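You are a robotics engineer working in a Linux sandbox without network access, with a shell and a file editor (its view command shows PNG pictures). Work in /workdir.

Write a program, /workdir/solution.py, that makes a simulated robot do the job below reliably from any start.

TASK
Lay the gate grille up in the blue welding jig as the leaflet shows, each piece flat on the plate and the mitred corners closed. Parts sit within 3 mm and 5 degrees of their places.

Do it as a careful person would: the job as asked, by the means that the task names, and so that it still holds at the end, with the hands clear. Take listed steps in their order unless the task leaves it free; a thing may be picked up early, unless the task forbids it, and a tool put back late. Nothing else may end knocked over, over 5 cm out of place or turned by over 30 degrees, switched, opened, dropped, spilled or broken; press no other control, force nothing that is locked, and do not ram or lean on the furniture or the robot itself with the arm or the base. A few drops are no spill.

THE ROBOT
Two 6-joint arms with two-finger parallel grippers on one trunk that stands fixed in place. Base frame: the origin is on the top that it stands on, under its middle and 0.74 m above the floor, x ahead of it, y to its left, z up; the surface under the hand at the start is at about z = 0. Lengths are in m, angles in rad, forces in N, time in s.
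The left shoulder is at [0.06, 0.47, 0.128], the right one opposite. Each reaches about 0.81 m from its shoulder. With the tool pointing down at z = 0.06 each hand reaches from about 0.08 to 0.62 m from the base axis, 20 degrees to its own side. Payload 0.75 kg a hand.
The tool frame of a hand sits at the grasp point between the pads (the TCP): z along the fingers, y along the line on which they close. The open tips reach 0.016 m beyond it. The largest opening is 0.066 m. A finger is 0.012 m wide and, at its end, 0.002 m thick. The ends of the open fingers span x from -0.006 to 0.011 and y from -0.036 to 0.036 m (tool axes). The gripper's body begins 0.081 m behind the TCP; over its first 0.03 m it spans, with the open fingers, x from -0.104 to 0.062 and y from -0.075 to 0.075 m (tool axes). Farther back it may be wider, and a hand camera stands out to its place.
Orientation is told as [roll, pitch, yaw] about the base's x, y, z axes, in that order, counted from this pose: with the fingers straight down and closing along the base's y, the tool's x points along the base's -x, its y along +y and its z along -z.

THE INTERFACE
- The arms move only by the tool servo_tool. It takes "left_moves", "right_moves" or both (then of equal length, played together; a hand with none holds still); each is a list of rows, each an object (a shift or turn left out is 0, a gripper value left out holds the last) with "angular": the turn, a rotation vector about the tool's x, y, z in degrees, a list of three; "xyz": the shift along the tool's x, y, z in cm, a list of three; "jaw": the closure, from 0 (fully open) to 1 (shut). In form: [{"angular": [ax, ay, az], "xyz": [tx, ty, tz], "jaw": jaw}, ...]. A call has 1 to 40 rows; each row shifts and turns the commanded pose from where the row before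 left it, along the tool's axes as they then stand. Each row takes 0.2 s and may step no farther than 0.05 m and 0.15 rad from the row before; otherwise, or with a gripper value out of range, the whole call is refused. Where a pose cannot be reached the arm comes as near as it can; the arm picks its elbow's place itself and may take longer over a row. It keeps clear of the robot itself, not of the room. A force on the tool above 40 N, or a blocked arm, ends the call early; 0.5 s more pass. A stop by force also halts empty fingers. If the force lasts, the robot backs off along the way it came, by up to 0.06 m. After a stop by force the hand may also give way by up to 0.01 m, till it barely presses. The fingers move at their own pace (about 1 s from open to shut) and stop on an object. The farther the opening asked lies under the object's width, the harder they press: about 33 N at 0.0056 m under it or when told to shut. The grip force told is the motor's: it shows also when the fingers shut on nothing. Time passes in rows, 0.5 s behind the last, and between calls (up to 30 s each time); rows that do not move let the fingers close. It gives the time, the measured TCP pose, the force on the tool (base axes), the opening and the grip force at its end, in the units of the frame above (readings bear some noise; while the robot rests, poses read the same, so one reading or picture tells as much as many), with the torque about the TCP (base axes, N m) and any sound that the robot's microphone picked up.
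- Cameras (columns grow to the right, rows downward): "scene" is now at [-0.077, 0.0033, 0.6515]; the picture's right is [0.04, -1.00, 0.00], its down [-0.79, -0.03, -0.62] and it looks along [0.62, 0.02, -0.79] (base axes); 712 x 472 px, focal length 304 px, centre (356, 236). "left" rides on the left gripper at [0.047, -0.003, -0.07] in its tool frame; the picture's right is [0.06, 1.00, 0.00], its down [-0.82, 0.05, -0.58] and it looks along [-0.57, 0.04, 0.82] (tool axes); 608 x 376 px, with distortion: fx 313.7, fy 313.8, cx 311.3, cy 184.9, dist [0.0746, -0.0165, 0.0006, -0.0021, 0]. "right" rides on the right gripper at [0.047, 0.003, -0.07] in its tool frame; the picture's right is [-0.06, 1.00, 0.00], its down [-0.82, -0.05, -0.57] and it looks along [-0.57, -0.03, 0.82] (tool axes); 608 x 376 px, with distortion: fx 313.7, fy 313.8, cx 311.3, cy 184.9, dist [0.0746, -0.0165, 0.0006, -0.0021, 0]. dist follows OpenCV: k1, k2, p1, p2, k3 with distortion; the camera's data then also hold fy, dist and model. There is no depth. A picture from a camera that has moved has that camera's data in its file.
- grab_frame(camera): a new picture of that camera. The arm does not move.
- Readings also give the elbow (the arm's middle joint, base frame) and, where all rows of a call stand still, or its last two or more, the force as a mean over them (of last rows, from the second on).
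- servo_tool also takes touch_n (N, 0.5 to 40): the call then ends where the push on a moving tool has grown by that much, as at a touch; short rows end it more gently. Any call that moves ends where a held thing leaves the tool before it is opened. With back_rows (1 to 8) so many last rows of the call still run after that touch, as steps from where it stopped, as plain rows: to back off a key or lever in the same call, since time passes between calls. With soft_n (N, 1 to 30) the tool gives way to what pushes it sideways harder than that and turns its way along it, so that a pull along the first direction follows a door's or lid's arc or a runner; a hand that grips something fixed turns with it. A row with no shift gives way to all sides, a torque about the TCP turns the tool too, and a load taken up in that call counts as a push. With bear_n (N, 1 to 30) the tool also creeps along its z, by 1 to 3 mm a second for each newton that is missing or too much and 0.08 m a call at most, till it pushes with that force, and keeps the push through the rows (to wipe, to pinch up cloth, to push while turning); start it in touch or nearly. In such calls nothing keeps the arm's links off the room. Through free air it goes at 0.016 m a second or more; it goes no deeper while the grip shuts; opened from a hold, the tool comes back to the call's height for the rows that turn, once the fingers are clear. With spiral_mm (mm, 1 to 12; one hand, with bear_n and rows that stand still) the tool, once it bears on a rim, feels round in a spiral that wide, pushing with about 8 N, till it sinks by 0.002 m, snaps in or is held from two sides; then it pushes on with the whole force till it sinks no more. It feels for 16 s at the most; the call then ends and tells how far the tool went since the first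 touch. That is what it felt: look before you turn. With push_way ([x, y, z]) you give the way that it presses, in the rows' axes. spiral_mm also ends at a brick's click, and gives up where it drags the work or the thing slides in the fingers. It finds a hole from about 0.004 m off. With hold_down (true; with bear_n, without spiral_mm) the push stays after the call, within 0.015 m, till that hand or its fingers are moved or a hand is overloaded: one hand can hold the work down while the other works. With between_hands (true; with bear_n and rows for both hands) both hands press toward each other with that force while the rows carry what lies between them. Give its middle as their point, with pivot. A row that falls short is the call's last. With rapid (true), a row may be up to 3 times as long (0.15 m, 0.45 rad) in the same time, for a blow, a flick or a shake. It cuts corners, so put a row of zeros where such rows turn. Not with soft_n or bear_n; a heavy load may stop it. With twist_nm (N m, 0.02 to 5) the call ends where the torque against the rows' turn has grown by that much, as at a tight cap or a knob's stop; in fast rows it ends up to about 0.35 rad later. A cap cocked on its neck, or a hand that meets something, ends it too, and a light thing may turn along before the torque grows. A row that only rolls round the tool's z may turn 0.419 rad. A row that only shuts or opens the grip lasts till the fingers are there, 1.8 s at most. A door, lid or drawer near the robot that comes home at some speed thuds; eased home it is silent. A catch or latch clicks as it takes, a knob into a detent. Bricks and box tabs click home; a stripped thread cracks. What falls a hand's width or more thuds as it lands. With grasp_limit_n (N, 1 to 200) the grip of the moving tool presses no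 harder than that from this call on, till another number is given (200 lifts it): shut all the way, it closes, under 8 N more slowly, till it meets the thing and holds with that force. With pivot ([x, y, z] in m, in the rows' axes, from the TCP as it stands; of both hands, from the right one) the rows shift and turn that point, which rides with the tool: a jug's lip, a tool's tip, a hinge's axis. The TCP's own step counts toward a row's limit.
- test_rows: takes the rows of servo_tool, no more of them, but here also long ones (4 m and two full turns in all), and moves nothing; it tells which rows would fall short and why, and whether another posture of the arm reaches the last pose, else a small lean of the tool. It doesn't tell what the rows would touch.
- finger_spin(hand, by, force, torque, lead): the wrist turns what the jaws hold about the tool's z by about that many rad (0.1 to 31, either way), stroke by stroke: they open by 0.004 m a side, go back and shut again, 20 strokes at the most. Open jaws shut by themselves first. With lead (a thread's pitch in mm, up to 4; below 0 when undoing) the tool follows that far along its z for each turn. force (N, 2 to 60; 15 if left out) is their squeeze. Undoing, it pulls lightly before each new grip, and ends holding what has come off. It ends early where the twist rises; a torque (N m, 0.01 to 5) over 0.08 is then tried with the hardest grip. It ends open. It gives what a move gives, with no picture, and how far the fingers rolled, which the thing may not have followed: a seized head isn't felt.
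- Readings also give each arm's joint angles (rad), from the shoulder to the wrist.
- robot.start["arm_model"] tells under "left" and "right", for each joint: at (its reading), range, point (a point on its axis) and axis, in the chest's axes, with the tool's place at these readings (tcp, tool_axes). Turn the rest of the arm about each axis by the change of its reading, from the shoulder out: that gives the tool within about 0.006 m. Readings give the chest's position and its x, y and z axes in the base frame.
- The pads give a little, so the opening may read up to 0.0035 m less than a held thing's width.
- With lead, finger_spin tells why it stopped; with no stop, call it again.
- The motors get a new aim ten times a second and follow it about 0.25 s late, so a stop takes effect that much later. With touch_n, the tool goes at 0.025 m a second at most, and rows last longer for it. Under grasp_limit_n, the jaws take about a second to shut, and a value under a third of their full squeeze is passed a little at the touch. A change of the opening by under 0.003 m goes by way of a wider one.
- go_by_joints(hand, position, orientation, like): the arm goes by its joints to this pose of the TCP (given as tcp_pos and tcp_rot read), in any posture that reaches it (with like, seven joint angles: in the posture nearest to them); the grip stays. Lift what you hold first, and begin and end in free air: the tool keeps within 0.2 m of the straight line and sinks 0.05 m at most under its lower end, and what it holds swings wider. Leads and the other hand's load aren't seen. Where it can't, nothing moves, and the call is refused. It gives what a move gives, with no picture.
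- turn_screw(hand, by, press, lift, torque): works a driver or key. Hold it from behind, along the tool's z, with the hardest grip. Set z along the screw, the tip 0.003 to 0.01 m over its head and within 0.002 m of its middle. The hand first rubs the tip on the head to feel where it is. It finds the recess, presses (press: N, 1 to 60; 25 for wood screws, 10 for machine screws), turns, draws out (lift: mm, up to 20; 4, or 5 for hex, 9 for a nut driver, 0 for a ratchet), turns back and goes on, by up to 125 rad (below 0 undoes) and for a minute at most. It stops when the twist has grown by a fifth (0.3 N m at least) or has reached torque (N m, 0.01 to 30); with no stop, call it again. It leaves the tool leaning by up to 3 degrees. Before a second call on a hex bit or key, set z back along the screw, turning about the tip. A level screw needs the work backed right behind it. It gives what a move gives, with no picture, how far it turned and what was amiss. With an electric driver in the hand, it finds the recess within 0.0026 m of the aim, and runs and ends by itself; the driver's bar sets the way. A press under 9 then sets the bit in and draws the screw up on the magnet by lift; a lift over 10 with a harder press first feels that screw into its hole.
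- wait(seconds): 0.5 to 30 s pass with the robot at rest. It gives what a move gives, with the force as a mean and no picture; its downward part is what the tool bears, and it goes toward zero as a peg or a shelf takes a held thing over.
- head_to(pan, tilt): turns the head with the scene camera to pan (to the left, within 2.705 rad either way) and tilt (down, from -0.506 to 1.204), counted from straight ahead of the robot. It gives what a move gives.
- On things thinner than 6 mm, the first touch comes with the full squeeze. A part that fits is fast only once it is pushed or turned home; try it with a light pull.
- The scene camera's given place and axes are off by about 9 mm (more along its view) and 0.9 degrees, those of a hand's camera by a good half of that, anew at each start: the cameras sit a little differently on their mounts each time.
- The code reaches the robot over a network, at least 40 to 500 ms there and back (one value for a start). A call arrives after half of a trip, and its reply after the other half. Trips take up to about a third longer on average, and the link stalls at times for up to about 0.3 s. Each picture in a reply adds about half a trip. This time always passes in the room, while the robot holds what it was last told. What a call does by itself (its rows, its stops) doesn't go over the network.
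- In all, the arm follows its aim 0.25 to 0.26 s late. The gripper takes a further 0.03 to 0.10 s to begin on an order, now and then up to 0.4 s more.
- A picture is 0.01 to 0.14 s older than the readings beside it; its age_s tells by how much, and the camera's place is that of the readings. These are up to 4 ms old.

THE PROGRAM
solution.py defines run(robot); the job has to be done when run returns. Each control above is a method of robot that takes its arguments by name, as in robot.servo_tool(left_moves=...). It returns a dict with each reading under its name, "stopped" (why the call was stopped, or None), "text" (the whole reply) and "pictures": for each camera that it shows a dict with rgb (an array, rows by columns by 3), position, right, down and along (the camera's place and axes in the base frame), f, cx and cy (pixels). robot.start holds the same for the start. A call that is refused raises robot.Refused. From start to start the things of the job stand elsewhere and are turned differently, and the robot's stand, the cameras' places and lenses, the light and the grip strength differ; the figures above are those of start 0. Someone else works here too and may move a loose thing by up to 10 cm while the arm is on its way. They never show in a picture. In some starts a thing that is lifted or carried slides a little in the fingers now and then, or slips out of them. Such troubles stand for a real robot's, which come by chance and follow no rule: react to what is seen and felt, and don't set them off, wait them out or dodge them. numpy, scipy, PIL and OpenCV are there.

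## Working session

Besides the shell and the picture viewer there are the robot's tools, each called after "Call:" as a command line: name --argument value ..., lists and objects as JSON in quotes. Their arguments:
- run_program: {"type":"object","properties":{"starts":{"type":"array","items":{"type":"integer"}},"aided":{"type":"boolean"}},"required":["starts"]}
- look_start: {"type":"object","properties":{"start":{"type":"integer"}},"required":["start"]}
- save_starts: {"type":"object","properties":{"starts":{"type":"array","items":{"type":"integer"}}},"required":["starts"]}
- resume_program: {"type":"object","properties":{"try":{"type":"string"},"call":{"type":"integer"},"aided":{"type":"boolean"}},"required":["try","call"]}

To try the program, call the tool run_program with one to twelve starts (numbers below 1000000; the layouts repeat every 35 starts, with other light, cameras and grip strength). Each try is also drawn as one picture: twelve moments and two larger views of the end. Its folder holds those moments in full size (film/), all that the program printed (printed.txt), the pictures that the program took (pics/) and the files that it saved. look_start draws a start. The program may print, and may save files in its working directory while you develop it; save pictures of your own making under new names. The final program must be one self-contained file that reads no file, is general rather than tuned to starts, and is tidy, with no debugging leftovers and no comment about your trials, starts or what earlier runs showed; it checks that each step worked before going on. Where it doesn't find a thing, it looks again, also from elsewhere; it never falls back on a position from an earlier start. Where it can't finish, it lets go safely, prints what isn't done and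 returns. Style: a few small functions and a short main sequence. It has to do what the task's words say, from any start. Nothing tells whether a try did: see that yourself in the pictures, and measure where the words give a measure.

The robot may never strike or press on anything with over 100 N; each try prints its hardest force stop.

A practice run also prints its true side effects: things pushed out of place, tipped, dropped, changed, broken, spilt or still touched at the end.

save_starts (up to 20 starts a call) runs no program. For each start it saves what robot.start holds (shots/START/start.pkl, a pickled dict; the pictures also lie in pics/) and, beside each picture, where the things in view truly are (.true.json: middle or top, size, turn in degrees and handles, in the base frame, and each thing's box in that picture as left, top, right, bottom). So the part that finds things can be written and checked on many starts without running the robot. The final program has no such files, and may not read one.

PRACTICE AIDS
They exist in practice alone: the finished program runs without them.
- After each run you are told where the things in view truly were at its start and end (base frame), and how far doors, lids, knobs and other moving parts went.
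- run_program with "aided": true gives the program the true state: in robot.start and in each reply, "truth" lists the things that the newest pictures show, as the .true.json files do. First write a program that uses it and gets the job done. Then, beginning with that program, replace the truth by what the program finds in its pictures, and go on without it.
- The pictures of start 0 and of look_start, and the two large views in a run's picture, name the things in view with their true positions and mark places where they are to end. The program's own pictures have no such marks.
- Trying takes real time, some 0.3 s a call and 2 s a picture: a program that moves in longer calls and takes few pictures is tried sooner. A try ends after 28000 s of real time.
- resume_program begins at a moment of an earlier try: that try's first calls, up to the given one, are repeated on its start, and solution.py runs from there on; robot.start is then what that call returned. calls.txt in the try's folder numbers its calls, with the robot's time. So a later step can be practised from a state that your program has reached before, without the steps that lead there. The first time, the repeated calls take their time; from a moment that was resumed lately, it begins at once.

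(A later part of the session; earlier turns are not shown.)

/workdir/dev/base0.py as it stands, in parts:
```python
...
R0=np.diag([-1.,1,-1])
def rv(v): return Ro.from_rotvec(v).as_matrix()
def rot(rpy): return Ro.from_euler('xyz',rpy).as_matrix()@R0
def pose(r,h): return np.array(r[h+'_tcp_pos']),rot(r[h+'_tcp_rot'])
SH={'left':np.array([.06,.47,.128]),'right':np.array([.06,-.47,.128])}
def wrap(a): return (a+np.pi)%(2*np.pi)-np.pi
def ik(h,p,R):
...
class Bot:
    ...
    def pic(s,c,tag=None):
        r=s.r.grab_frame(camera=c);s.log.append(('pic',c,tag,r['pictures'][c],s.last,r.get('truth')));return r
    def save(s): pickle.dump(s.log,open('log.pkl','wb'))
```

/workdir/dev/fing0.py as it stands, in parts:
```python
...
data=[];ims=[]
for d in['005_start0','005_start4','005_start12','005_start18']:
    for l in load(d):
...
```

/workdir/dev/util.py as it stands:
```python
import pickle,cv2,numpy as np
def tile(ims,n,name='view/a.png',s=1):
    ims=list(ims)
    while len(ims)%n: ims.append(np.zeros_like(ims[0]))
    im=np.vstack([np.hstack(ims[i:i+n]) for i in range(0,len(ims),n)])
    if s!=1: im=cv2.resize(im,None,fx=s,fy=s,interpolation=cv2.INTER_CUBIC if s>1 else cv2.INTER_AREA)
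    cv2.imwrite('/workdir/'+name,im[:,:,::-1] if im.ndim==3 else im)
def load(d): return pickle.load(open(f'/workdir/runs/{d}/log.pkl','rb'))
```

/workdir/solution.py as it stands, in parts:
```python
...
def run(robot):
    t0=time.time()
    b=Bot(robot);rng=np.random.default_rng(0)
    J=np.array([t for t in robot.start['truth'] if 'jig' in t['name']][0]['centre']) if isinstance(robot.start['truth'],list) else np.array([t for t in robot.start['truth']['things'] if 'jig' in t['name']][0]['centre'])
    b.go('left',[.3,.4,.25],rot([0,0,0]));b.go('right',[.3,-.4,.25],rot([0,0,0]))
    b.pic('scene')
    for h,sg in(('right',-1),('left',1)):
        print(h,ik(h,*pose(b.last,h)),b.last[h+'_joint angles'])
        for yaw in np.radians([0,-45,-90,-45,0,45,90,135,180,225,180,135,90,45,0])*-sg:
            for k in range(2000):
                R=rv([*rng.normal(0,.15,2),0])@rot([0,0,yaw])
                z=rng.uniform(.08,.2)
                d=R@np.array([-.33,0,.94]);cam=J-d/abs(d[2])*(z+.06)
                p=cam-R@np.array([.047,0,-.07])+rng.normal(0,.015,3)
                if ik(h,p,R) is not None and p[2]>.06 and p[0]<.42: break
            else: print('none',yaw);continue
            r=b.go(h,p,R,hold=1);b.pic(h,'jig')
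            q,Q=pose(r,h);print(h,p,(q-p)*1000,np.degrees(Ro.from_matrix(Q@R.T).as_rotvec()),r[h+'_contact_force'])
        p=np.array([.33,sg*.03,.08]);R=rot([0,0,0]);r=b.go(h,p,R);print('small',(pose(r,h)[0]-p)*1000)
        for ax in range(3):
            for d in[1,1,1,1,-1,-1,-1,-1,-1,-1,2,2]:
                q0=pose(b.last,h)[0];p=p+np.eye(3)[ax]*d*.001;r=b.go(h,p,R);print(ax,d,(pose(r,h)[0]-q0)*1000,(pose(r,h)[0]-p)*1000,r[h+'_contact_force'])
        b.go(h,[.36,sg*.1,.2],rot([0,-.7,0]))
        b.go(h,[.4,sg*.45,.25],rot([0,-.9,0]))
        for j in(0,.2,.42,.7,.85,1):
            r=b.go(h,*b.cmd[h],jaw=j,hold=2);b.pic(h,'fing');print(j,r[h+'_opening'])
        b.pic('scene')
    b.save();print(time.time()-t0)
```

View /workdir/view/a.png

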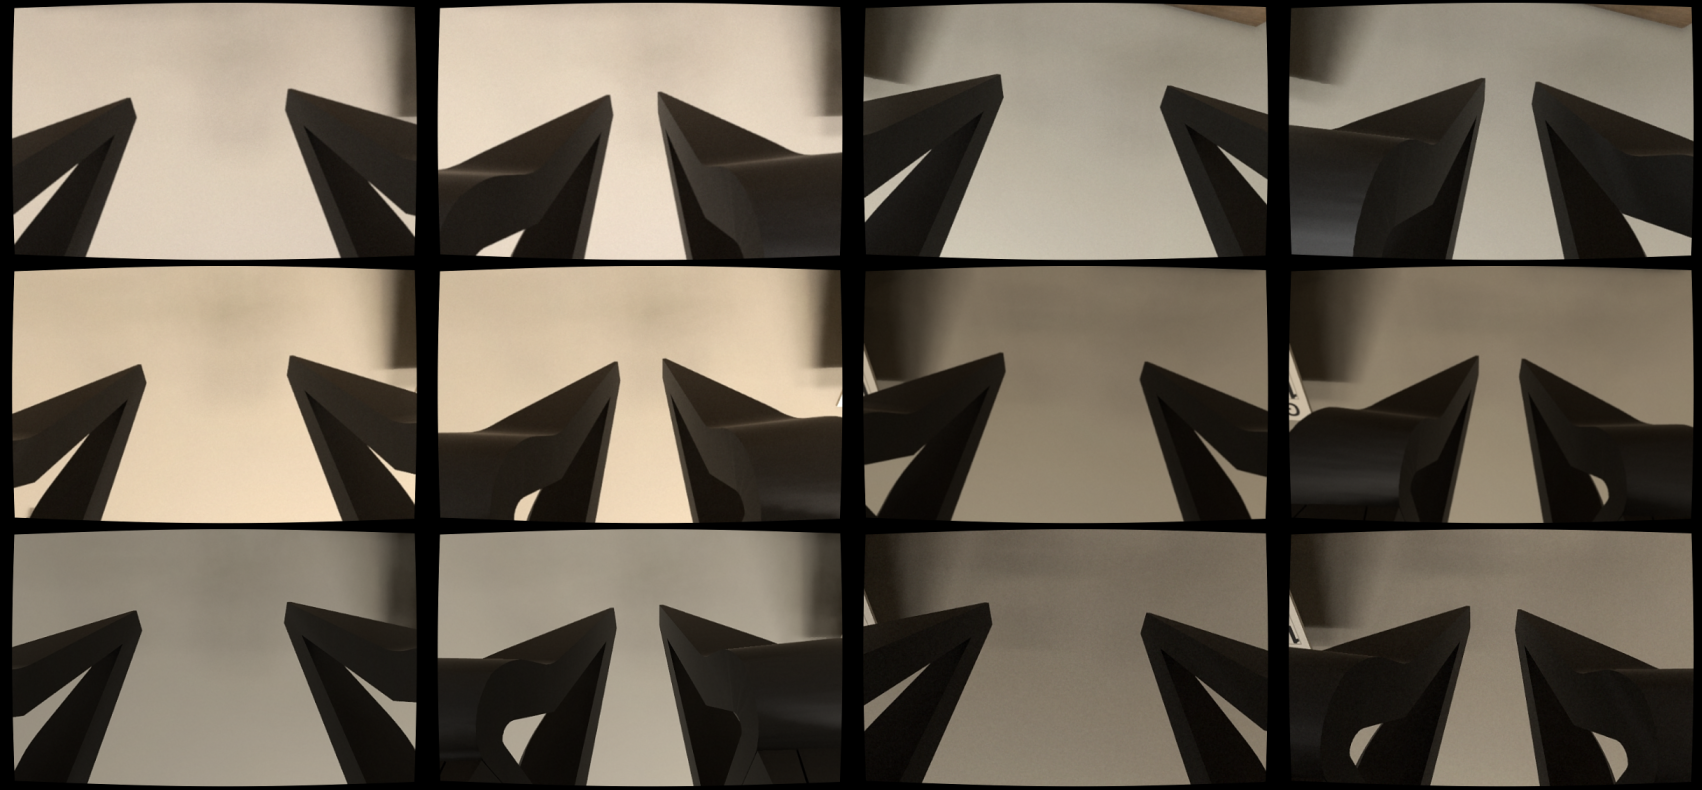

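```bash
cd /workdir/dev; cat > fing1.py <<'E'
from util import *
from base0 import *
from scipy.optimize import least_squares
from scipy.ndimage import map_coordinates
def frame(R,p):
    T=np.eye(4);T[:3,:3]=R;T[:3,3]=p;return T
def campose(p):
    R=np.array([p['right'],p['down'],p['along']]).T
    return frame(Ro.from_matrix(R).as_matrix(),p['position'])
def toolpose(r,h): q,R=pose(r,h);return frame(R,q)
def proj(p,X):
    x=X[...,0]/X[...,2];y=X[...,1]/X[...,2]
    k1,k2,p1,p2,k3=p.get('dist',np.zeros(5));r=x*x+y*y;s=1+k1*r+k2*r*r
    return np.stack([p['f']*(x*s+2*p1*x*y+p2*(r+2*x*x))+p['cx'],p.get('fy',p['f'])*(y*s+p1*(r+2*y*y)+2*p2*x*y)+p['cy']],-1)
def ap(T,P): return P@T[:3,:3].T+T[:3,3]
def tw(v): return frame(rv(v[3:]),v[:3])
inv=np.linalg.inv
if __name__=='__main__':
  D=[];mounts={}
  for d in['005_start0','005_start4','005_start12','005_start18']:
    for l in load(d):
        if l[0]=='pic' and l[2]=='fing' and l[4][l[1]+'_opening']>.005:
            M=inv(toolpose(l[4],l[1]))@campose(l[3]);mounts.setdefault((d,l[1]),M)
            D.append((list(mounts).index((d,l[1])),l[3],l[4][l[1]+'_opening'],cv2.GaussianBlur(l[3]['rgb'].astype(np.float32).mean(2),(0,0),.7)))
  Ms=list(mounts.values())
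  g0=np.array([[.02,.012,-.015],[.006,.002,.016],[.006,0,.016],[-.006,0,.016],[-.02,.001,-.025]])
  def pts(g,o):
    P=[];T=[]
    for s in(1,-1):
        G=(g+[0,o/2,0])*[1,s,1]
        for a,b,n in((0,1,12),(2,3,6),(3,4,12)):
            t=np.linspace(.15,.85,n)[:,None];P.append(G[a]+t*(G[b]-G[a]));T.append(np.tile(G[b]-G[a],(n,1)))
    return np.vstack(P),np.vstack(T)
  x=np.zeros(15+6*len(Ms))
  def uvn(x,d):
    i,p,o,im=d;P,T=pts(g0+x[:15].reshape(5,3),o);C=inv(Ms[i]@tw(x[15+6*i:21+6*i]))
    u=proj(p,ap(C,P));t=proj(p,ap(C,P+.01*T))-u;t/=np.linalg.norm(t,axis=1)[:,None]
    n=np.c_[t[:,1],-t[:,0]];n[:30]*=-1
    return u,n
  for L in(60,40,25,15,8,4,4):
    obs=[]
    for d in D:
        u,n=uvn(x,d);s=np.arange(-L,L+.01,.25);q=u[:,None]+s[:,None]*n[:,None]
        pr=map_coordinates(d[3],[q[...,1],q[...,0]],order=1,mode='nearest');g=pr[:,8:]-pr[:,:-8]
        k=g.argmax(1);w=np.maximum(g-.7*g.max(1)[:,None],0)*(abs(np.arange(g.shape[1])-k[:,None])<10)+1e-9
        off=(w*s[4:-4]).sum(1)/w.sum(1)
        obs.append((u+off[:,None]*n,n,g.max(1)>15))
    def res(x):
        r=[((uvn(x,d)[0]-o[0])*o[1]).sum(1)*o[2] for d,o in zip(D,obs)]
        pr=(x[15:].reshape(-1,6)/[.003,.003,.003,.005,.005,.005]).ravel()*.3
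        return np.concatenate(r+[pr,x[:15]/np.array([.01,.01,.00001,.003,.003,.0001,.003,.003,.0001,.003,.003,.0001,.01,.01,.00001])*.3,[(x[3]-x[6])/1e-4]])
    o=least_squares(res,x,loss='soft_l1',f_scale=max(.5,L/10),x_scale=.001,max_nfev=15);x=o.x;print(L,np.median(abs(o.fun)),np.percentile(abs(o.fun),95))
  print((g0+x[:15].reshape(5,3))*1000)
  for i,k in enumerate(mounts): print(k,x[15+6*i:18+6*i]*1000,np.degrees(x[18+6*i:21+6*i]),Ms[i][:3,3]*1000,(Ms[i]@tw(x[15+6*i:21+6*i]))[:3,3]*1000)
  pickle.dump({k:Ms[i]@tw(x[15+6*i:21+6*i]) for i,k in enumerate(mounts)},open('mounts.pkl','wb'))
E
time python3 fing1.py
```

```text
60 0.7430226438506311 3.2254623095849877
40 0.46804764890805695 3.1051631151015076
25 0.33960054929454725 1.7029802588904663
15 0.2235246902715623 0.9690128024372456
8 0.12766480243079378 0.3790283927968698
4 0.12824474531944197 0.36431646057814976
4 0.13087633374200658 0.3621002913738455
[[ 13.2685  15.4224 -15.    ]
 [  7.0753   1.7649  16.0008]
 [  7.0752  -0.0149  16.0472]
 [ -2.7354  -0.0899  15.9476]
 [-17.6417   4.0888 -25.    ]]
('005_start0', 'right') [ 5.4198 -2.1592  1.3263] [ 0.2408 -0.3026 -0.131 ] [ 46.0478   1.7417 -69.9103] [ 46.7133   7.2144 -67.5859]
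('005_start0', 'left') [-5.2028  2.6441  6.9874] [-0.2773 -0.1475 -0.6494] [ 47.2515  -2.9932 -70.0462] [ 40.7783  -7.8198 -65.8409]
('005_start4', 'right') [ 0.8166 -2.1971  8.9078] [-0.0466  0.5843  0.92  ] [ 46.1519   1.4852 -70.3379] [ 42.7934   2.0834 -61.7819]
('005_start4', 'left') [0.7596 0.2219 4.7313] [0.2999 0.2762 0.3049] [ 47.5138  -3.2997 -70.0956] [ 44.6619  -2.3683 -66.3526]
('005_start12', 'right') [ 2.1676 -2.7577 -4.2428] [ 0.143  -0.4744  0.0824] [ 46.0201   2.6982 -69.9009] [ 50.5761   5.1432 -71.7903]
('005_start12', 'left') [-1.7056 -1.3994 -8.3621] [-0.7692 -0.0176 -0.3788] [ 47.3208  -3.2791 -69.958 ] [ 53.1603  -5.3521 -75.9909]
('005_start18', 'right') [ 1.5009  4.6198 -2.4016] [-0.0135  0.0593  0.0072] [ 46.948    3.9996 -70.4449] [ 44.4734   5.3595 -75.0698]
('005_start18', 'left') [1.1963 3.8176 1.5243] [ 0.1768 -0.2597 -0.2503] [ 47.1097  -2.7909 -69.9007] [ 43.193   -1.3489 -70.8536]
real	0m36.012s
user	0m43.371s
sys	0m0.112s
```

```bash
cd /workdir/dev; cat > jig0.py <<'E'
from fing1 import *
from scipy.spatial import ConvexHull
def ngon(r,n,z,c=(0,0)):
    a=np.arange(n)*2*np.pi/n;return np.c_[c[0]+r*np.cos(a),c[1]+r*np.sin(a),np.full(n,z)]
def box(xs,ys,zs): return np.array([[x,y,z] for x in xs for y in ys for z in zs],float)
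names='pt rx ry rb rt hb ht db dt sx sy sl sw sh sc sv ex ey px py'.split()
G0=np.array([10,72,27.5,24,22,2,5,23,20,120,76,10,12,24,3,4,50,95,135,95.])
def solids(G):
    pt,rx,ry,rb,rt,hb,ht,db,dt,sx,sy,sl,sw,sh,sc,sv,ex,ey,px,py=G
    S=[box((-px,px),(-py,py),(0,pt))]
    for j in(1,-1):
        S.append(np.vstack([ngon(r,4,pt+z,(0,j*ry)) for r,z in((db,0),(db,hb),(dt,ht))]))
        for i in(1,-1):
            S.append(np.vstack([ngon(r,32,pt+z,(i*rx,j*ry)) for r,z in((rb,0),(rb,hb),(rt,ht))]))
            pr=[(0,pt),(0,sh-sv),(sc,sh),(sw,sh),(sw,pt)]
            S.append(np.array([[i*(sx+d),j*ex+e,z] for d,z in pr for e in(-sl,sl)]))
            S.append(np.array([[i*ey+e,j*(sy+d),z] for d,z in pr for e in(-sl,sl)]))
    return [s/1000 for s in S]
def build(G):
    S=solids(G);E=[];off=0;H=[]
    for k,V in enumerate(S):
        h=ConvexHull(V);H.append(np.unique(h.equations.round(6),axis=0))
        for f,(tri,nb) in enumerate(zip(h.simplices,h.neighbors)):
            for m,g in enumerate(nb):
                if g>f and h.equations[f,:3]@h.equations[g,:3]<.95:
                    a,b=np.delete(tri,m);L=np.linalg.norm(V[a]-V[b]);n=int(round(L/.004))
                    if L<.004: continue
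                    for t in(np.arange(n)+.5)/n: E.append((off+a,off+b,t,k,*h.equations[f,:3],*h.equations[g,:3]))
        off+=len(V)
    return np.array(E),H
def points(G,E):
    V=np.vstack(solids(G));a=V[E[:,0].astype(int)];b=V[E[:,1].astype(int)]
    return a+E[:,2:3]*(b-a),(b-a)/np.linalg.norm(b-a,axis=1)[:,None]
def hidden(H,P,eye):
    out=np.zeros(len(P),bool)
    for q in H:
        a=P@q[:,:3].T+q[:,3]+.0002;b=(eye-P)@q[:,:3].T;t=-a/np.where(abs(b)<1e-12,1e-12,b)
        out|=np.maximum(np.where(b<0,t,-9).max(1),0)<np.where(b>=0,t,9).min(1)
    return out
FG=np.array([[13.3,15.4,-15],[7.1,1.8,16],[7.1,0,16],[-2.7,0,16],[-17.6,4.1,-25]])/1000
def fmask(p,M,o):
    m=np.zeros(p['rgb'].shape[:2],np.uint8);q={k:v for k,v in p.items() if k!='dist'}
    g=FG.copy();g[0]+=(g[0]-g[1])*.4;g[4]+=(g[4]-g[3])*.7
    for s in(1,-1): cv2.fillPoly(m,[proj(q,ap(inv(M),(g+[0,o/2,0])*[1,s,1])).astype(np.int32)],1)
    m[:2]=m[-2:]=1;m[:,:2]=m[:,-2:]=1
    return cv2.dilate(m,np.ones((15,15)))
def measure(d,C,G,E,H,L,blue):
    p=d['p'];P,T=points(G,E);eye=C[:3,3];f1=((eye-P)*E[:,4:7]).sum(1)>0;f2=((eye-P)*E[:,7:10]).sum(1)>0
    X=ap(inv(C),P);u=proj(p,X);ok=(f1!=f2 if blue else f1|f2)&(X[:,2]>.02)&(u[:,0]>0)&(u[:,0]<607)&(u[:,1]>0)&(u[:,1]<375)&(np.hypot(X[:,0],X[:,1])<1.3*X[:,2])
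    i=np.flatnonzero(ok);i=i[d['mask'][u[i,1].astype(int),u[i,0].astype(int)]==0];i=i[~hidden(H,P[i],eye)]
    u=u[i];t=proj(p,ap(inv(C),P[i]+1e-4*T[i]))-u;t/=np.linalg.norm(t,axis=1)[:,None];n=np.c_[t[:,1],-t[:,0]]
    o=proj(p,ap(inv(C),P[i]+1e-4*(E[i,4:7]+E[i,7:10])))-u;n*=(np.sign((o*n).sum(1))*np.where(E[i,3]==0,-1,1))[:,None]
    s=np.arange(-L-1,L+1.01,.25);pr=0
    for e in(-1.5,0,1.5):
        q=(u[:,None]+s[:,None]*n[:,None]+e*t[:,None]).astype(np.float32);pr=pr+cv2.remap(d['im'],q[...,0],q[...,1],cv2.INTER_LINEAR,borderMode=cv2.BORDER_REPLICATE)/3
    if blue: pr=np.log((pr[...,2]+15)/(pr[...,0]+15))*100;g=pr[:,8:]-pr[:,:-8]
    else: g=np.linalg.norm(pr[:,8:]-pr[:,:-8],axis=2)
    s=s[4:-4];k=(g*np.exp(-.5*(s/L)**2)).argmax(1);gm=g[np.arange(len(k)),k]
    w=np.maximum(g-.8*gm[:,None],0)*(abs(np.arange(g.shape[1])-k[:,None])<8)+1e-9
    good=(gm>6)&(k>0)&(k<len(s)-1)
    return i[good],(u+((w*s).sum(1)/w.sum(1))[:,None]*n)[good],n[good]
if __name__=='__main__':
    mounts=pickle.load(open('mounts.pkl','rb'));J=frame(rv([0,0,-np.pi/2]),[.335,.01,0]);D=[]
    for r in['005_start0','005_start4','005_start12','005_start18']:
        for l in load(r):
            if l[0]=='pic' and l[2]=='jig':
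                h=l[1];M=mounts[r,h];D.append(dict(run=r,h=h,p=l[3],read=l[4],M=M,mask=fmask(l[3],M,.066),im=cv2.GaussianBlur(l[3]['rgb'].astype(np.float32),(0,0),.6),C=inv(J)@toolpose(l[4],h)@M))
    G=G0.copy();E,H=build(G)
    def fit(d,Ls):
        P,_=points(G,E)
        for L,blue in Ls:
            i,u,n=measure(d,d['C'],G,E,H,L,blue)
            o=least_squares(lambda x:np.r_[((proj(d['p'],ap(inv(d['C']@tw(x)),P[i]))-u)*n).sum(1),x*L*np.array([100,100,100,5,5,5])],np.zeros(6),loss='cauchy',f_scale=L/4,x_scale=.01,max_nfev=10)
            d['C']=d['C']@tw(o.x);d['q']=(abs(o.fun)<1).mean()
    for d in D: fit(d,[(40,1),(30,1),(20,1),(12,1),(8,1),(5,1)])
    for it in range(9):
        L=(6,5,4,3,2.5,2,2,2,2)[it];A=np.zeros((len(G),len(G)));B=np.zeros(len(G));P,_=points(G,E);dP=[points(G+.01*e,E)[0] for e in np.eye(len(G))];rr=[];keep=[]
        for d in D:
            if d['q']<.4: continue
            i,u,n=measure(d,d['C'],G,E,H,L,it<3);f=lambda C,P:((proj(d['p'],ap(inv(C),P[i]))-u)*n).sum(1)
            r=f(d['C'],P);w=1/(1+(r/(L/4))**2);Jc=np.array([(f(d['C']@tw(1e-5*e),P)-r)/1e-5 for e in np.eye(6)]).T;Jg=np.array([(f(d['C'],Q)-r)/.01 for Q in dP]).T
            K=inv(Jc.T*w@Jc)@(Jc.T*w);Jr=Jg-Jc@K@Jg;A+=Jr.T*w@Jr;B+=Jr.T*w@r;rr.append(r);keep.append((d,K,r,Jg))
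        pri=np.ones(len(G));pri[-2:]=1e6;pri[13]=1e6
        dg=-np.linalg.solve(A+np.diag(pri),B);G+=dg
        for d,K,r,Jg in keep: d['C']=d['C']@tw(-K@(r+Jg@dg))
        E,H=build(G);print(len(rr),np.median(abs(np.concatenate(rr))).round(3),' '.join('%s=%.1f'%a for a in zip(names,G)))
        if it in(2,5):
            for d in D: fit(d,[(8,1),(4,1),(2.5,0)])
    pickle.dump([{k:d[k] for k in('run','h','read','M','C','q')} for d in D],open('jigposes.pkl','wb'))
    ims=[]
    for d in D[30:60:5]:
        im=cv2.resize(d['p']['rgb'],None,fx=2,fy=2);i,u,n=measure(d,d['C'],G,E,H,2,0)
        for q in proj(d['p'],ap(inv(d['C']),points(G,E)[0][i])): cv2.circle(im,tuple((q*2+.5).round().astype(int)),1,(255,0,0),-1)
        ims.append(im)
    tile(ims[:4],2,s=.7);print(np.round([d['q'] for d in D],2))
E
time python3 jig0.py
```

```text
120 0.494 pt=11.8 rx=72.3 ry=27.7 rb=23.7 rt=22.4 hb=3.4 ht=5.5 db=22.4 dt=20.3 sx=121.5 sy=76.6 sl=10.1 sw=11.3 sh=24.0 sc=2.7 sv=2.7 ex=52.3 ey=95.6 px=135.0 py=95.0
120 0.263 pt=12.9 rx=72.3 ry=27.7 rb=23.6 rt=22.6 hb=3.5 ht=5.4 db=22.4 dt=20.4 sx=121.7 sy=76.8 sl=10.2 sw=11.3 sh=24.0 sc=2.7 sv=2.1 ex=53.4 ey=95.8 px=135.0 py=95.0
120 0.252 pt=13.2 rx=72.3 ry=27.7 rb=23.6 rt=22.6 hb=3.5 ht=5.4 db=22.4 dt=20.5 sx=121.8 sy=76.8 sl=10.2 sw=11.4 sh=24.0 sc=2.7 sv=2.1 ex=53.8 ey=95.8 px=135.0 py=95.0
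120 0.669 pt=13.0 rx=72.2 ry=27.6 rb=23.8 rt=22.7 hb=3.9 ht=6.1 db=22.6 dt=20.5 sx=121.3 sy=76.7 sl=10.5 sw=11.6 sh=24.0 sc=2.7 sv=1.1 ex=53.8 ey=95.6 px=135.0 py=95.0
120 0.435 pt=13.1 rx=72.2 ry=27.6 rb=23.9 rt=22.7 hb=3.9 ht=6.3 db=22.8 dt=20.4 sx=121.2 sy=76.6 sl=10.7 sw=11.7 sh=24.0 sc=2.7 sv=0.8 ex=53.7 ey=95.6 px=135.0 py=95.0
120 0.359 pt=13.3 rx=72.2 ry=27.6 rb=24.0 rt=22.7 hb=3.9 ht=6.3 db=22.9 dt=20.2 sx=121.1 sy=76.6 sl=10.8 sw=11.8 sh=24.0 sc=2.7 sv=0.5 ex=53.7 ey=95.6 px=135.0 py=95.0
120 0.285 pt=13.5 rx=72.2 ry=27.6 rb=24.1 rt=22.7 hb=3.9 ht=6.2 db=23.0 dt=20.1 sx=121.1 sy=76.6 sl=10.9 sw=11.9 sh=24.0 sc=2.7 sv=0.3 ex=53.6 ey=95.7 px=135.0 py=95.0
120 0.253 pt=13.6 rx=72.2 ry=27.6 rb=24.2 rt=22.7 hb=3.9 ht=6.2 db=23.1 dt=20.1 sx=121.2 sy=76.6 sl=11.0 sw=12.0 sh=24.0 sc=2.7 sv=0.3 ex=53.6 ey=95.7 px=135.0 py=95.0
120 0.246 pt=13.7 rx=72.2 ry=27.7 rb=24.2 rt=22.7 hb=3.9 ht=6.2 db=23.1 dt=20.1 sx=121.2 sy=76.6 sl=11.0 sw=12.0 sh=24.0 sc=2.7 sv=0.2 ex=53.5 ey=95.8 px=135.0 py=95.0
[0.84 0.83 0.87 0.76 0.76 0.75 0.84 0.89 0.79 0.85 0.88 0.81 0.73 0.82 0.88 0.78 0.75 0.8  0.83 0.81 0.8  0.87 0.84 0.84 0.84 0.86 0.81 0.81 0.74 0.78 0.83 0.82 0.87 0.77 0.78 0.74 0.85 0.87 0.81
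 0.88 0.87 0.83 0.76 0.78 0.92 0.8  0.78 0.77 0.84 0.81 0.77 0.89 0.82 0.85 0.83 0.86 0.83 0.82 0.77 0.79 0.82 0.81 0.87 0.76 0.78 0.75 0.88 0.87 0.8  0.83 0.85 0.85 0.76 0.82 0.9  0.77 0.75 0.73
 0.82 0.79 0.77 0.85 0.78 0.82 0.84 0.85 0.8  0.77 0.76 0.75 0.86 0.85 0.91 0.78 0.81 0.78 0.87 0.89 0.82 0.87 0.88 0.89 0.81 0.8  0.89 0.81 0.8  0.78 0.88 0.85 0.84 0.89 0.83 0.83 0.86 0.84 0.85
 0.85 0.79 0.86]
real	0m25.233s
user	0m32.914s
sys	0m0.655s
```

View /workdir/view/a.png

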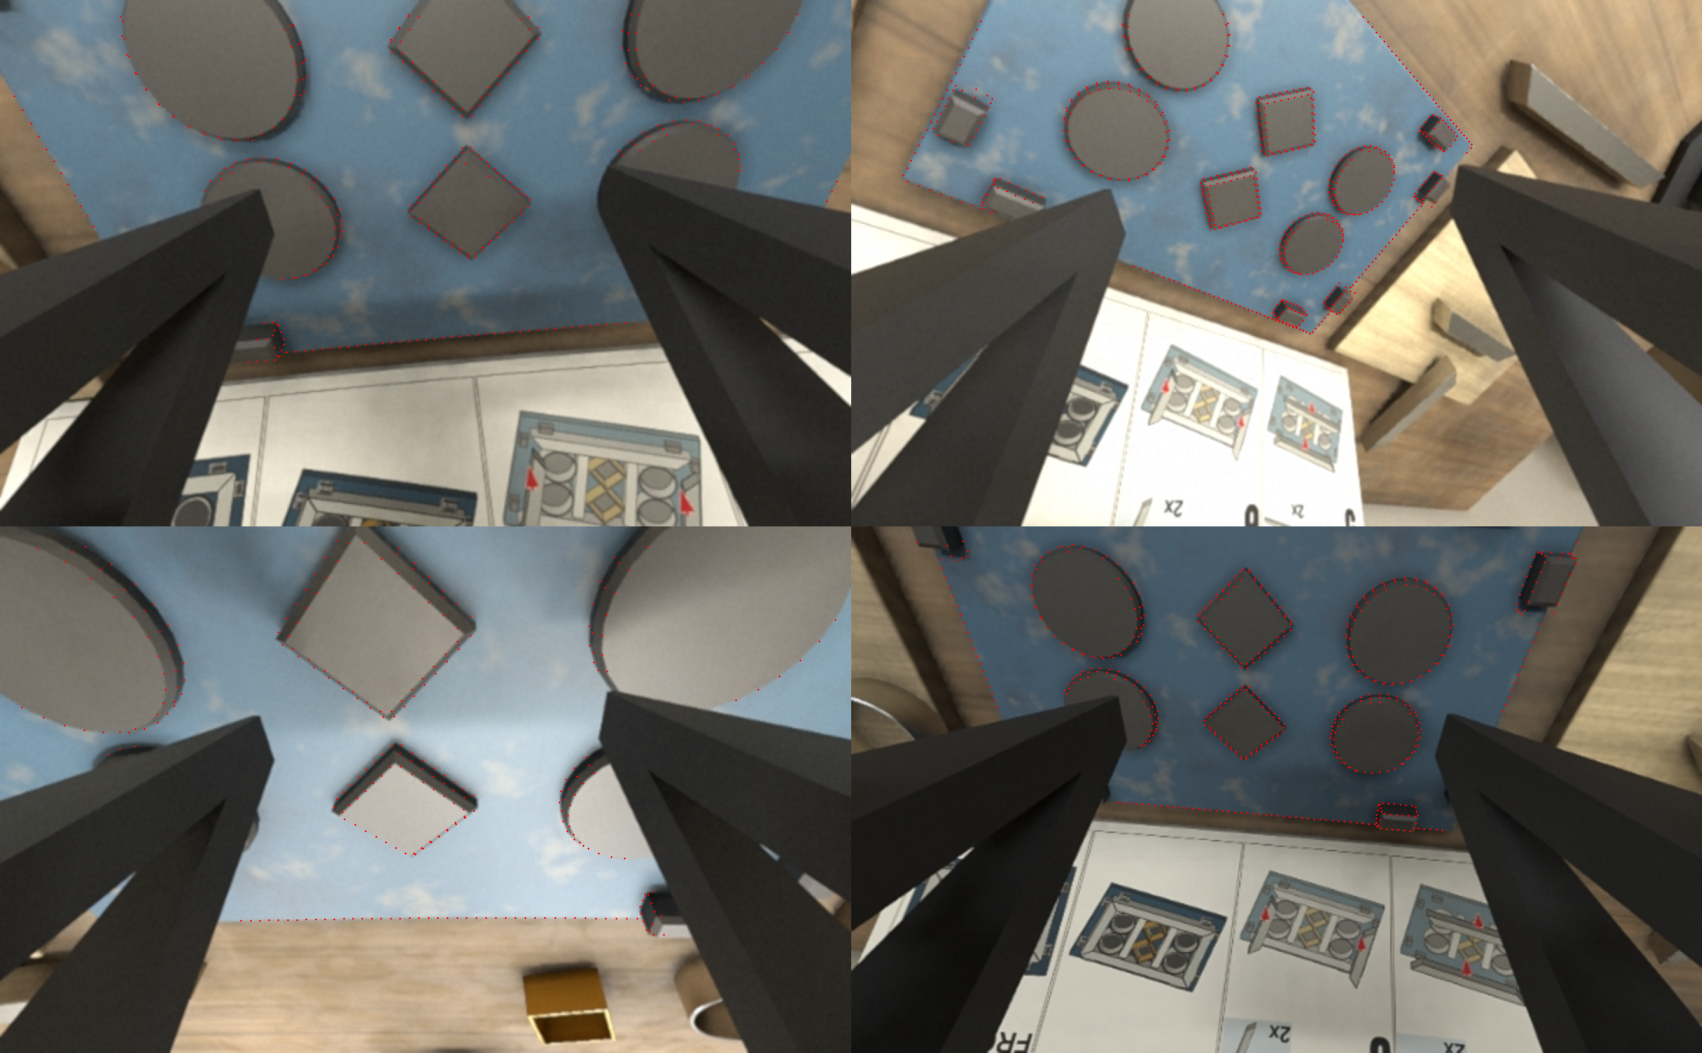

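```bash
cd /workdir/dev; sed -i 's/^G0=.*/G0=np.array([10,72.2,27.6,24,22.3,3,6,23,20.1,120.7,76.5,11,12,24,3,3.5,53.5,95.6,135,95.])/; s/L=(6,5,4,3,2.5,2,2,2,2)\[it\]/L=(3,3,2,2,2,1.5,1.5,1.5,1.5)[it]/; s/L,it<3)/L,0)/' jig0.py; python3 jig0.py | head -9 | tail -3; cat > err0.py <<'E'
from fing1 import *
np.set_printoptions(precision=1)
D=pickle.load(open('jigposes.pkl','rb'));J=frame(rv([0,0,-np.pi/2]),[.335,.01,0])
for d in D[:30]+D[30::4]:
    T=J@d['C']@inv(d['M']);R=toolpose(d['read'],d['h']);q=np.array(d['read'][d['h']+'_joint angles'])
    az=q[0]*(1 if d['h']=='right' else -1);A=rv([0,0,az])
    print(d['run'][9:],d['h'][0],np.degrees(q[[0,1,3,4,5,6]]).round().astype(int),A.T@(T[:3,3]-R[:3,3])*1000,np.degrees(A.T@Ro.from_matrix(T[:3,:3]@R[:3,:3].T).as_rotvec()))
E
python3 err0.py
```

```text
120 0.243 pt=12.0 rx=72.2 ry=27.7 rb=24.2 rt=22.7 hb=3.8 ht=6.1 db=23.1 dt=20.0 sx=121.2 sy=76.6 sl=11.1 sw=11.8 sh=24.0 sc=2.1 sv=1.9 ex=53.4 ey=95.8 px=135.0 py=95.0
120 0.239 pt=12.2 rx=72.2 ry=27.7 rb=24.2 rt=22.7 hb=3.8 ht=6.1 db=23.1 dt=20.0 sx=121.2 sy=76.6 sl=11.1 sw=11.8 sh=24.0 sc=2.2 sv=1.7 ex=53.4 ey=95.8 px=135.0 py=95.0
120 0.237 pt=12.4 rx=72.2 ry=27.7 rb=24.2 rt=22.7 hb=3.8 ht=6.1 db=23.1 dt=20.0 sx=121.2 sy=76.6 sl=11.1 sw=11.8 sh=24.0 sc=2.2 sv=1.5 ex=53.4 ey=95.8 px=135.0 py=95.0
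0 r [60 40 54  0 84 60] [-4.7 -4.2  0.2] [-1.   2.2  1.2]
0 r [56 34 60 13 83 99] [-3.5 -3.8  0.5] [-0.8  1.9  1.6]
0 r [ 54  50  39   9  94 144] [-1.1 -5.8  0.4] [-0.6  2.2  1.3]
0 r [ 62  34  47   4  94 108] [-3.5 -3.7 -0.1] [-1.   2.2  1.3]
0 r [56 36 51 12 87 57] [-4.9 -3.4 -0. ] [-1.2  1.9  1.6]
0 r [49 21 71 19 84  3] [-6.2 -4.8 -0.6] [-0.7  1.4  1.9]
0 r [ 66  42  53 -11  85 -23] [-5.9 -6.7  0.9] [-0.8  2.4  0.7]
0 r [ 49  31  62  17  85 -87] [-3.  -7.6 -0.3] [-0.4  2.2  1.9]
0 r [  59   39   52    0   79 -121] [-2.6 -7.7 -0.8] [-0.7  2.6  1.1]
0 r [  63   45   48   -6   85 -161] [-2.4 -7.1  0.3] [-0.7  2.7  0.9]
0 r [  57   45   54    5   81 -125] [-2.6 -7.8 -0.2] [-0.4  2.5  1.5]
0 r [ 63  42  57  -7  80 -71] [-4.5 -8.   0.6] [-0.5  2.6  1. ]
0 r [ 59  45  32  -3 107 -32] [-5.  -6.1  2.1] [-0.6  2.5  0.7]
0 r [ 56  47  37   7 102  11] [-5.6 -5.3  1.6] [-0.8  2.1  1.3]
0 r [ 68  21  84 -14  62  73] [-5.7 -4.8 -1.5] [-1.3  2.3  0.9]
0 l [63 25 68 -3 83 63] [-5.2 -1.4  1.8] [-3.1  0.5  4.9]
0 l [ 74  27  58 -15  87 119] [-4.6 -1.4 -0.7] [-3.3 -0.1  4.5]
0 l [ 68  34  47 -11  89 157] [-3.5  0.7  0.5] [-3.4  0.   4.3]
0 l [ 56  24  87   3  58 100] [-3.1  1.2  2.3] [-3.5  0.7  5.7]
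0 l [54 31 69 16 76 51] [-3.3  0.4  5.5] [-3.3  1.6  4.8]
0 l [ 82   2  95 -27  73  43] [-9.4 -2.3 -3.9] [-3.4 -0.9  5. ]
0 l [ 47  34  60  13  94 -43] [-3.2  3.4  5. ] [-3.1  2.1  4.5]
0 l [ 48  32  50   8  93 -86] [-2.4  4.7  3.7] [-3.6  1.7  4. ]
0 l [  61   42   39   -9  103 -120] [-2.7  3.9  1.3] [-3.   0.8  4.3]
0 l [  62   32   67   -7   74 -162] [-2.8  2.5  1. ] [-3.3  0.6  5.3]
0 l [  58   33   55  -10   84 -122] [-2.2  5.1  2.2] [-3.3  0.5  4.8]
0 l [ 58  23  81  -2  64 -77] [-4.2  4.4  1.3] [-4.   0.9  5.4]
0 l [ 64  26  74  -9  77 -24] [-6.8  1.7  0.5] [-3.2  0.3  5.3]
0 l [52 18 80 11 77  6] [-4.7  0.7  4.3] [-3.4  1.4  4.9]
0 l [ 67  31  57 -11  91  67] [-5.5 -1.4 -0.2] [-2.9  0.   4.6]
4 r [60 40 55  0 84 60] [-3.8 -1.2  3.4] [ 2.3  0.4 -0.4]
4 r [57 36 50 12 88 57] [-3.8 -0.9  5.6] [2.1 0.1 0.1]
4 r [  59   39   52    0   79 -121] [-1.8 -5.1  3.5] [ 2.4  0.8 -0.3]
4 r [ 59  45  32  -3 106 -32] [-4.5 -3.6  4.4] [2.4 0.7 0.3]
4 l [ 74  27  58 -15  87 118] [ 0.5 -5.3  2.9] [-1.  -1.   0.3]
4 l [ 82   1  95 -27  73  43] [-2.8 -5.8  1.1] [-1.2 -1.2  0.4]
4 l [  62   32   68   -7   74 -162] [ 1.5 -1.6  3.4] [-1.3 -0.8  0.7]
4 l [52 18 80 12 77  5] [-2.7 -2.4  3.8] [-1.2 -1.1  0.9]
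12 r [ 54  50  38  10  95 144] [1.6 4.9 2.1] [ 0.8 -1.2  3. ]
12 r [ 66  42  53 -11  84 -22] [-0.5  5.   2.1] [ 0.4 -0.3  3. ]
12 r [  57   45   54    4   81 -125] [1.7 2.5 1.8] [ 0.8 -0.8  3. ]
12 r [ 69  21  84 -14  62  74] [0.3 7.6 2.2] [-0.4 -0.4  3. ]
12 l [ 56  24  87   3  58 100] [-6.   5.5 -0.7] [-0.1  2.8 -2.4]
12 l [ 48  32  51   8  92 -86] [-4.8  9.5  1. ] [-0.7  3.  -3.2]
12 l [ 58  22  81  -2  63 -77] [-6.5 10.5 -1.1] [-0.5  3.5 -2.2]
18 r [60 40 55  0 84 60] [-1.   0.7 -1. ] [-1.4  0.1  3.4]
18 r [57 37 50 12 87 57] [-1.1  1.7 -0.8] [-1.7 -0.7  3.2]
18 r [  59   39   52    0   79 -121] [ 1.9 -2.4 -0.5] [-1.5  0.4  3.3]
18 r [ 59  45  32  -3 107 -32] [-0.5 -1.1  0.8] [-0.9  0.6  3.1]
18 l [ 74  27  58 -15  87 118] [ 3.9 -6.  -0.3] [ 1.5  0.  -2.1]
18 l [ 82   2  95 -27  73  42] [ 1.3 -5.8  0.5] [ 1.4  0.4 -2.2]
18 l [  62   32   67   -7   74 -162] [ 3.5 -2.   0.1] [ 1.2 -0.2 -2.1]
18 l [52 18 80 12 77  5] [-1.3 -2.5 -0.3] [ 1.1 -1.1 -2. ]
```

```bash
cd /workdir/dev; cat > err1.py <<'E'
from fing1 import *
np.set_printoptions(precision=2)
D=pickle.load(open('jigposes.pkl','rb'));J=frame(rv([0,0,-np.pi/2]),[.335,.01,0])
def chain(h,q):
    az=q[0];A=rv([0,0,az]);U=A@rv([0,q[1]+.196,0]);F=A@rv([0,q[1]+q[2],0]);G=F@rv([0,0,q[3]]);W=G@rv([0,q[4],0]);S=SH[h];E=S+.3058*U[:,2];P=E+.3*F[:,2]
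    return np.array([A[:,2],A[:,1],A[:,1],F[:,2],G[:,1],W[:,2]]),np.array([S,S,E,P,P,P])
def jac(h,T):
    q=ik(h,T[:3,3],T[:3,:3])
    if q is None: return None
    ax,pt=chain(h,q);return np.c_[np.cross(ax,T[:3,3]-pt),ax].T
cmds={}
for r in set(d['run'] for d in D):
    for l in load(r):
        if l[0]=='go': cmds[r,l[4]['clock']]=l[2:4]
for mode in range(5):
  print('mode',mode);allr=[]
  for key in sorted(set((d['run'],d['h']) for d in D)):
    A=[];b=[]
    for d in D:
        if (d['run'],d['h'])!=key: continue
        h=d['h'];T=J@d['C']@inv(d['M']);R=toolpose(d['read'],h);Jq=jac(h,R)
        if Jq is None: continue
        cols=[Jq,np.r_[R[:3,:3],np.zeros((3,3))],np.r_[np.zeros((3,2)),R[:3,:2]]]
        if mode in(1,4): cols+=[Jq[:,1:3]*-Jq[2,1:3]]
        if mode in(2,4): cols+=[np.eye(6)[:,:3],np.c_[np.cross(np.eye(3)[:2],R[:3,3]-SH[h]),np.eye(3)[:2]].T]
        if mode in(3,4): cols+=[Jq*np.tanh((ik(h,*cmds[d['run'],d['read']['clock']])-ik(h,R[:3,3],R[:3,:3]))/.002)]
        W=np.array([1000]*3+[200]*3)
        A.append(np.hstack(cols)*W[:,None]);b.append(np.r_[T[:3,3]-R[:3,3],Ro.from_matrix(T[:3,:3]@R[:3,:3].T).as_rotvec()]*W)
    A=np.vstack(A);b=np.concatenate(b);x=np.linalg.solve(A.T@A+np.eye(A.shape[1])*30,A.T@b);r=(A@x-b).reshape(-1,6);allr.append(r)
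    if mode<4: print(key[0][9:],key[1][0],np.degrees(x[:6]),x[6:9]*1000,np.degrees(x[9:11]),x[11:]*1000)
  print(np.vstack(allr).std(0)*[1,1,1,.286,.286,.286])
E
python3 err1.py
```

```text
mode 0
0 l [ 1.34 -0.09  0.09 -3.04  0.93 -3.37] [ 2.41  0.22 -2.34] [ 0.2  -0.13] []
0 r [-0.35  1.2  -1.48 -0.7   2.6  -1.47] [ 2.3  -0.08 -4.  ] [-0.05 -0.18] []
12 l [ 1.19  0.9  -1.4  -0.86  3.58  3.73] [ 2.39  0.77 -2.03] [ 0.11 -0.22] []
12 r [ 0.3  -0.62  0.55  0.49 -0.72 -2.83] [2.06 0.26 0.36] [-0.07 -0.21] []
18 l [-0.64  0.17  0.24  0.95 -0.84  1.4 ] [ 2.34 -0.18 -2.62] [ 0.15 -0.18] []
18 r [ 0.33  0.39 -0.28 -1.08  0.15 -3.07] [ 2.13 -0.01 -1.7 ] [-0.06 -0.14] []
4 l [ 0.22 -0.66  0.75 -1.25 -0.91 -0.37] [ 2.27 -0.05 -1.67] [ 0.16 -0.16] []
4 r [-1.16 -0.22  0.13  2.4   0.7  -1.  ] [ 2.14 -0.03 -2.28] [-0.09 -0.14] []
[0.57 0.67 0.57 0.16 0.16 0.1 ]
mode 1
0 l [ 1.34  0.14  0.74 -3.05  0.91 -3.36] [ 2.39  0.22 -2.49] [ 0.2  -0.14] [ -8.01 -34.98]
0 r [-0.35  1.62 -2.89 -0.7   2.7  -1.47] [ 2.3  -0.01 -3.63] [-0.06 -0.18] [-12.71  73.53]
12 l [ 1.19  1.52 -2.21 -0.85  3.63  3.72] [ 2.4   0.81 -1.9 ] [ 0.13 -0.23] [-20.81  41.46]
12 r [ 0.31 -1.96  1.6   0.49 -0.82 -2.83] [2.08 0.17 0.08] [-0.05 -0.2 ] [ 42.55 -52.93]
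18 l [-0.64  0.24  0.17  0.95 -0.83  1.4 ] [ 2.34 -0.18 -2.61] [ 0.16 -0.18] [-2.29  3.45]
18 r [ 0.33  0.05 -0.84 -1.09  0.17 -3.06] [ 2.14  0.   -1.55] [-0.06 -0.13] [10.92 30.08]
4 l [ 0.23 -1.08  2.02 -1.27 -0.98 -0.35] [ 2.23 -0.08 -1.92] [ 0.14 -0.16] [ 13.86 -66.98]
4 r [-1.16 -0.43  0.29  2.4   0.69 -1.  ] [ 2.14 -0.05 -2.32] [-0.09 -0.14] [ 6.69 -8.17]
[0.56 0.64 0.43 0.17 0.16 0.1 ]
mode 2
0 l [ 0.87  0.76 -0.13 -3.08  1.07 -3.83] [ 2.42 -0.11 -2.71] [ 0.19 -0.11] [  3.66   2.53  -0.91 -11.25  -7.93]
0 r [-0.01  0.22  0.07 -0.49  2.33 -1.16] [ 2.16  0.13 -2.84] [-0.06 -0.19] [ 5.84  1.97 -2.1   1.57 -5.76]
12 l [ 0.16  0.22 -0.28 -0.72  3.36  2.68] [ 2.47 -0.02 -3.38] [ 0.1  -0.28] [ 9.73  0.93 -2.03 -1.9  -0.15]
12 r [-0.1   0.43 -0.77  0.52 -0.12 -3.19] [ 2.12  0.15 -2.67] [-0.06 -0.2 ] [-4.71 -0.25 -3.7   5.38 -3.71]
18 l [-0.33  0.89 -0.17  0.55 -0.66  1.72] [ 2.28  0.06 -1.65] [ 0.18 -0.13] [ -1.69   0.35   0.35  -4.55 -10.97]
18 r [ 0.24  0.66  0.33 -0.7  -0.03 -3.16] [ 2.01 -0.03 -1.61] [-0.07 -0.14] [  1.13   1.17  -0.45   6.47 -12.19]
4 l [ 0.26  0.08  0.02 -1.11 -0.72 -0.32] [ 2.27  0.01 -1.86] [ 0.14 -0.14] [-1.91  1.63  0.08 -5.5   0.42]
4 r [-0.89  0.08  0.1   2.36  0.86 -0.72] [ 2.15  0.1  -2.66] [-0.09 -0.14] [ 2.36 -0.84 -1.91  7.05 -3.57]
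[0.38 0.35 0.37 0.13 0.14 0.08]
mode 3
0 l [ 1.33 -0.09  0.1  -2.77  0.92 -3.4 ] [ 2.4   0.25 -2.51] [ 0.19 -0.13] [ 0.28 -0.07  0.02  5.79  0.34  0.92]
0 r [-0.34  1.22 -1.45 -0.72  2.58 -1.48] [ 2.32 -0.11 -4.41] [-0.04 -0.18] [ 0.19 -0.33  0.39  1.66  1.41  1.03]
12 l [ 1.17  0.92 -1.43 -0.78  3.61  3.74] [ 2.4   0.83 -2.06] [ 0.11 -0.23] [ 0.69 -0.22  1.04  1.88  1.01 -0.25]
12 r [ 0.3  -0.62  0.54  0.49 -0.69 -2.83] [2.   0.21 0.34] [-0.07 -0.21] [-0.54  0.56  1.01 -0.44  1.75  0.73]
18 l [-0.65  0.17  0.26  0.42 -0.9   1.47] [ 2.34 -0.08 -2.7 ] [ 0.12 -0.18] [ 0.33  0.02 -0.8  -9.36 -2.21 -1.52]
18 r [ 0.34  0.48 -0.37 -1.09  0.22 -3.07] [ 2.18  0.02 -1.87] [-0.06 -0.14] [0.06 1.77 2.47 1.05 2.16 0.81]
4 l [ 0.21 -0.67  0.74 -1.23 -0.9  -0.38] [ 2.26 -0.03 -1.63] [ 0.16 -0.16] [ 0.53  0.1  -0.04  0.43  0.19  0.37]
4 r [-1.16 -0.22  0.14  2.41  0.72 -1.01] [ 2.14 -0.06 -2.45] [-0.08 -0.14] [ 0.03 -0.22  0.22  0.17  1.15  0.38]
[0.54 0.64 0.53 0.16 0.16 0.1 ]
mode 4
[0.35 0.33 0.31 0.12 0.13 0.07]
```

```bash
cd /workdir; cat >> dev/base0.py <<'E'
def polar(h,p,R):
    d=p-SH[h];az=np.arctan2(d[1],d[0]);L=rv([0,0,-az])@R@R0
    ax=np.cross([0,0,1],L[:,2]);t=ax/np.sinc(np.arccos(np.clip(L[2,2],-1,1))/np.pi);S=rv(-t)@L
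    return np.array([az,np.hypot(d[0],d[1]),p[2],t[0],t[1],np.arctan2(S[1,0],S[0,0])])
def unpolar(h,v):
    A=rv([0,0,v[0]]);return np.r_[SH[h][:2]+A[:2,0]*v[1],v[2]],A@rv([v[3],v[4],0])@rv([0,0,v[5]])@R0
def prow(h,a,b):
    a=polar(h,*a);b=polar(h,*b)
    for n in range(1,200):
        P=[unpolar(h,a+(b-a)*i/n) for i in range(n+1)]
        rs=[(R.T@(q-p),Ro.from_matrix(R.T@Q).as_rotvec()) for (p,R),(q,Q) in zip(P,P[1:])]
        if all(np.linalg.norm(x)<.045 and np.linalg.norm(w)<.14 for x,w in rs): return [dict(xyz=list(x*100),angular=list(np.degrees(w))) for x,w in rs]
def travel(s,h,p,R,jaw=None,hold=1):
    p=np.array(p,float);rs=prow(h,s.cmd[h],(p,R))+[{} for _ in range(hold)]
    if jaw is not None: rs[0]['jaw']=jaw
    for i in range(0,len(rs),40):
        r=s.r.servo_tool(**{h+'_moves':rs[i:i+40]});s.last=r;s.cmd[h]=(p,R)
        if 'reach' in r['text'] or r['stopped']:
            s.log.append(('short',h,p,R,r));s.cmd[h]=pose(r,h);return r
    s.log.append(('go',h,p,R,r));return r
Bot.travel=travel
E
cat dev/base0.py - > solution.py <<'E'
def run(robot):
    b=Bot(robot);rng=np.random.default_rng(int(robot.start['left_tcp_pos'][0]*1e4))
    park={h:unpolar(h,[sg*1.1,.28,.28,0,0,0]) for h,sg in(('right',-1),('left',1))}
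    for h in park: b.travel(h,*park[h])
    robot.head_to(pan=0,tilt=1.05);T=b.pic('scene','survey')['truth'];T=T if isinstance(T,list) else T['things']
    for h in park: b.pic(h,'fing')
    for pan in(-.5,.5): robot.head_to(pan=pan,tilt=1.0);b.pic('scene','survey')
    robot.head_to(pan=0,tilt=1.05)
    J=np.array([t for t in T if 'jig' in t['name']][0]['centre'])
    for h,sg in(('right',-1),('left',1)):
        az,r=polar(h,J,R0)[:2]
        for spin,dr,da,z in((0,-.02,0,.17),(1.2*sg,-.03,-.03*sg,.12)):
            b.travel(h,*unpolar(h,[az+da,min(r+dr,.54),z,0,0,spin]));b.pic(h,'jig')
        for t in T:
            if not('tube' in t['name'] and 'board' not in t['name'] if h=='left' else 'grille' in t['name']): continue
            c=np.array(t['centre']);az,r=polar(h,c,R0)[:2]
            if r>.56: continue
            step=90 if 'diamond' in t['name'] or 'ring' in t['name'] else 180
            yaw=min(np.radians(t['yaw']+np.arange(0,360,step)),key=lambda y:abs(wrap(y-az+sg*-.6*(c[0]>.42))))
            R=rot([0,0,yaw]);long=step==180
            p=c+[0,0,.15 if long else .1]-R[:,0]*.02+rng.normal(0,.003,3)
            q=b.cmd[h][0].copy();q[2]=max(q[2],.12);b.travel(h,q,b.cmd[h][1],hold=0)
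            b.travel(h,p,R);b.pic(h,('high',t))
            b.travel(h,c+[0,0,.06],R);b.pic(h,('low',t))
        q=b.cmd[h][0].copy();q[2]=.14;b.travel(h,q,b.cmd[h][1],hold=0)
        b.travel(h,*park[h])
    b.save();print([(l[1],l[2].round(2),l[4]['stopped'],[x[55:] for x in l[4]['text'].split('\n') if 'reach' in x]) for l in b.log if l[0]=='short'])
E
```

```text
(no output)
```

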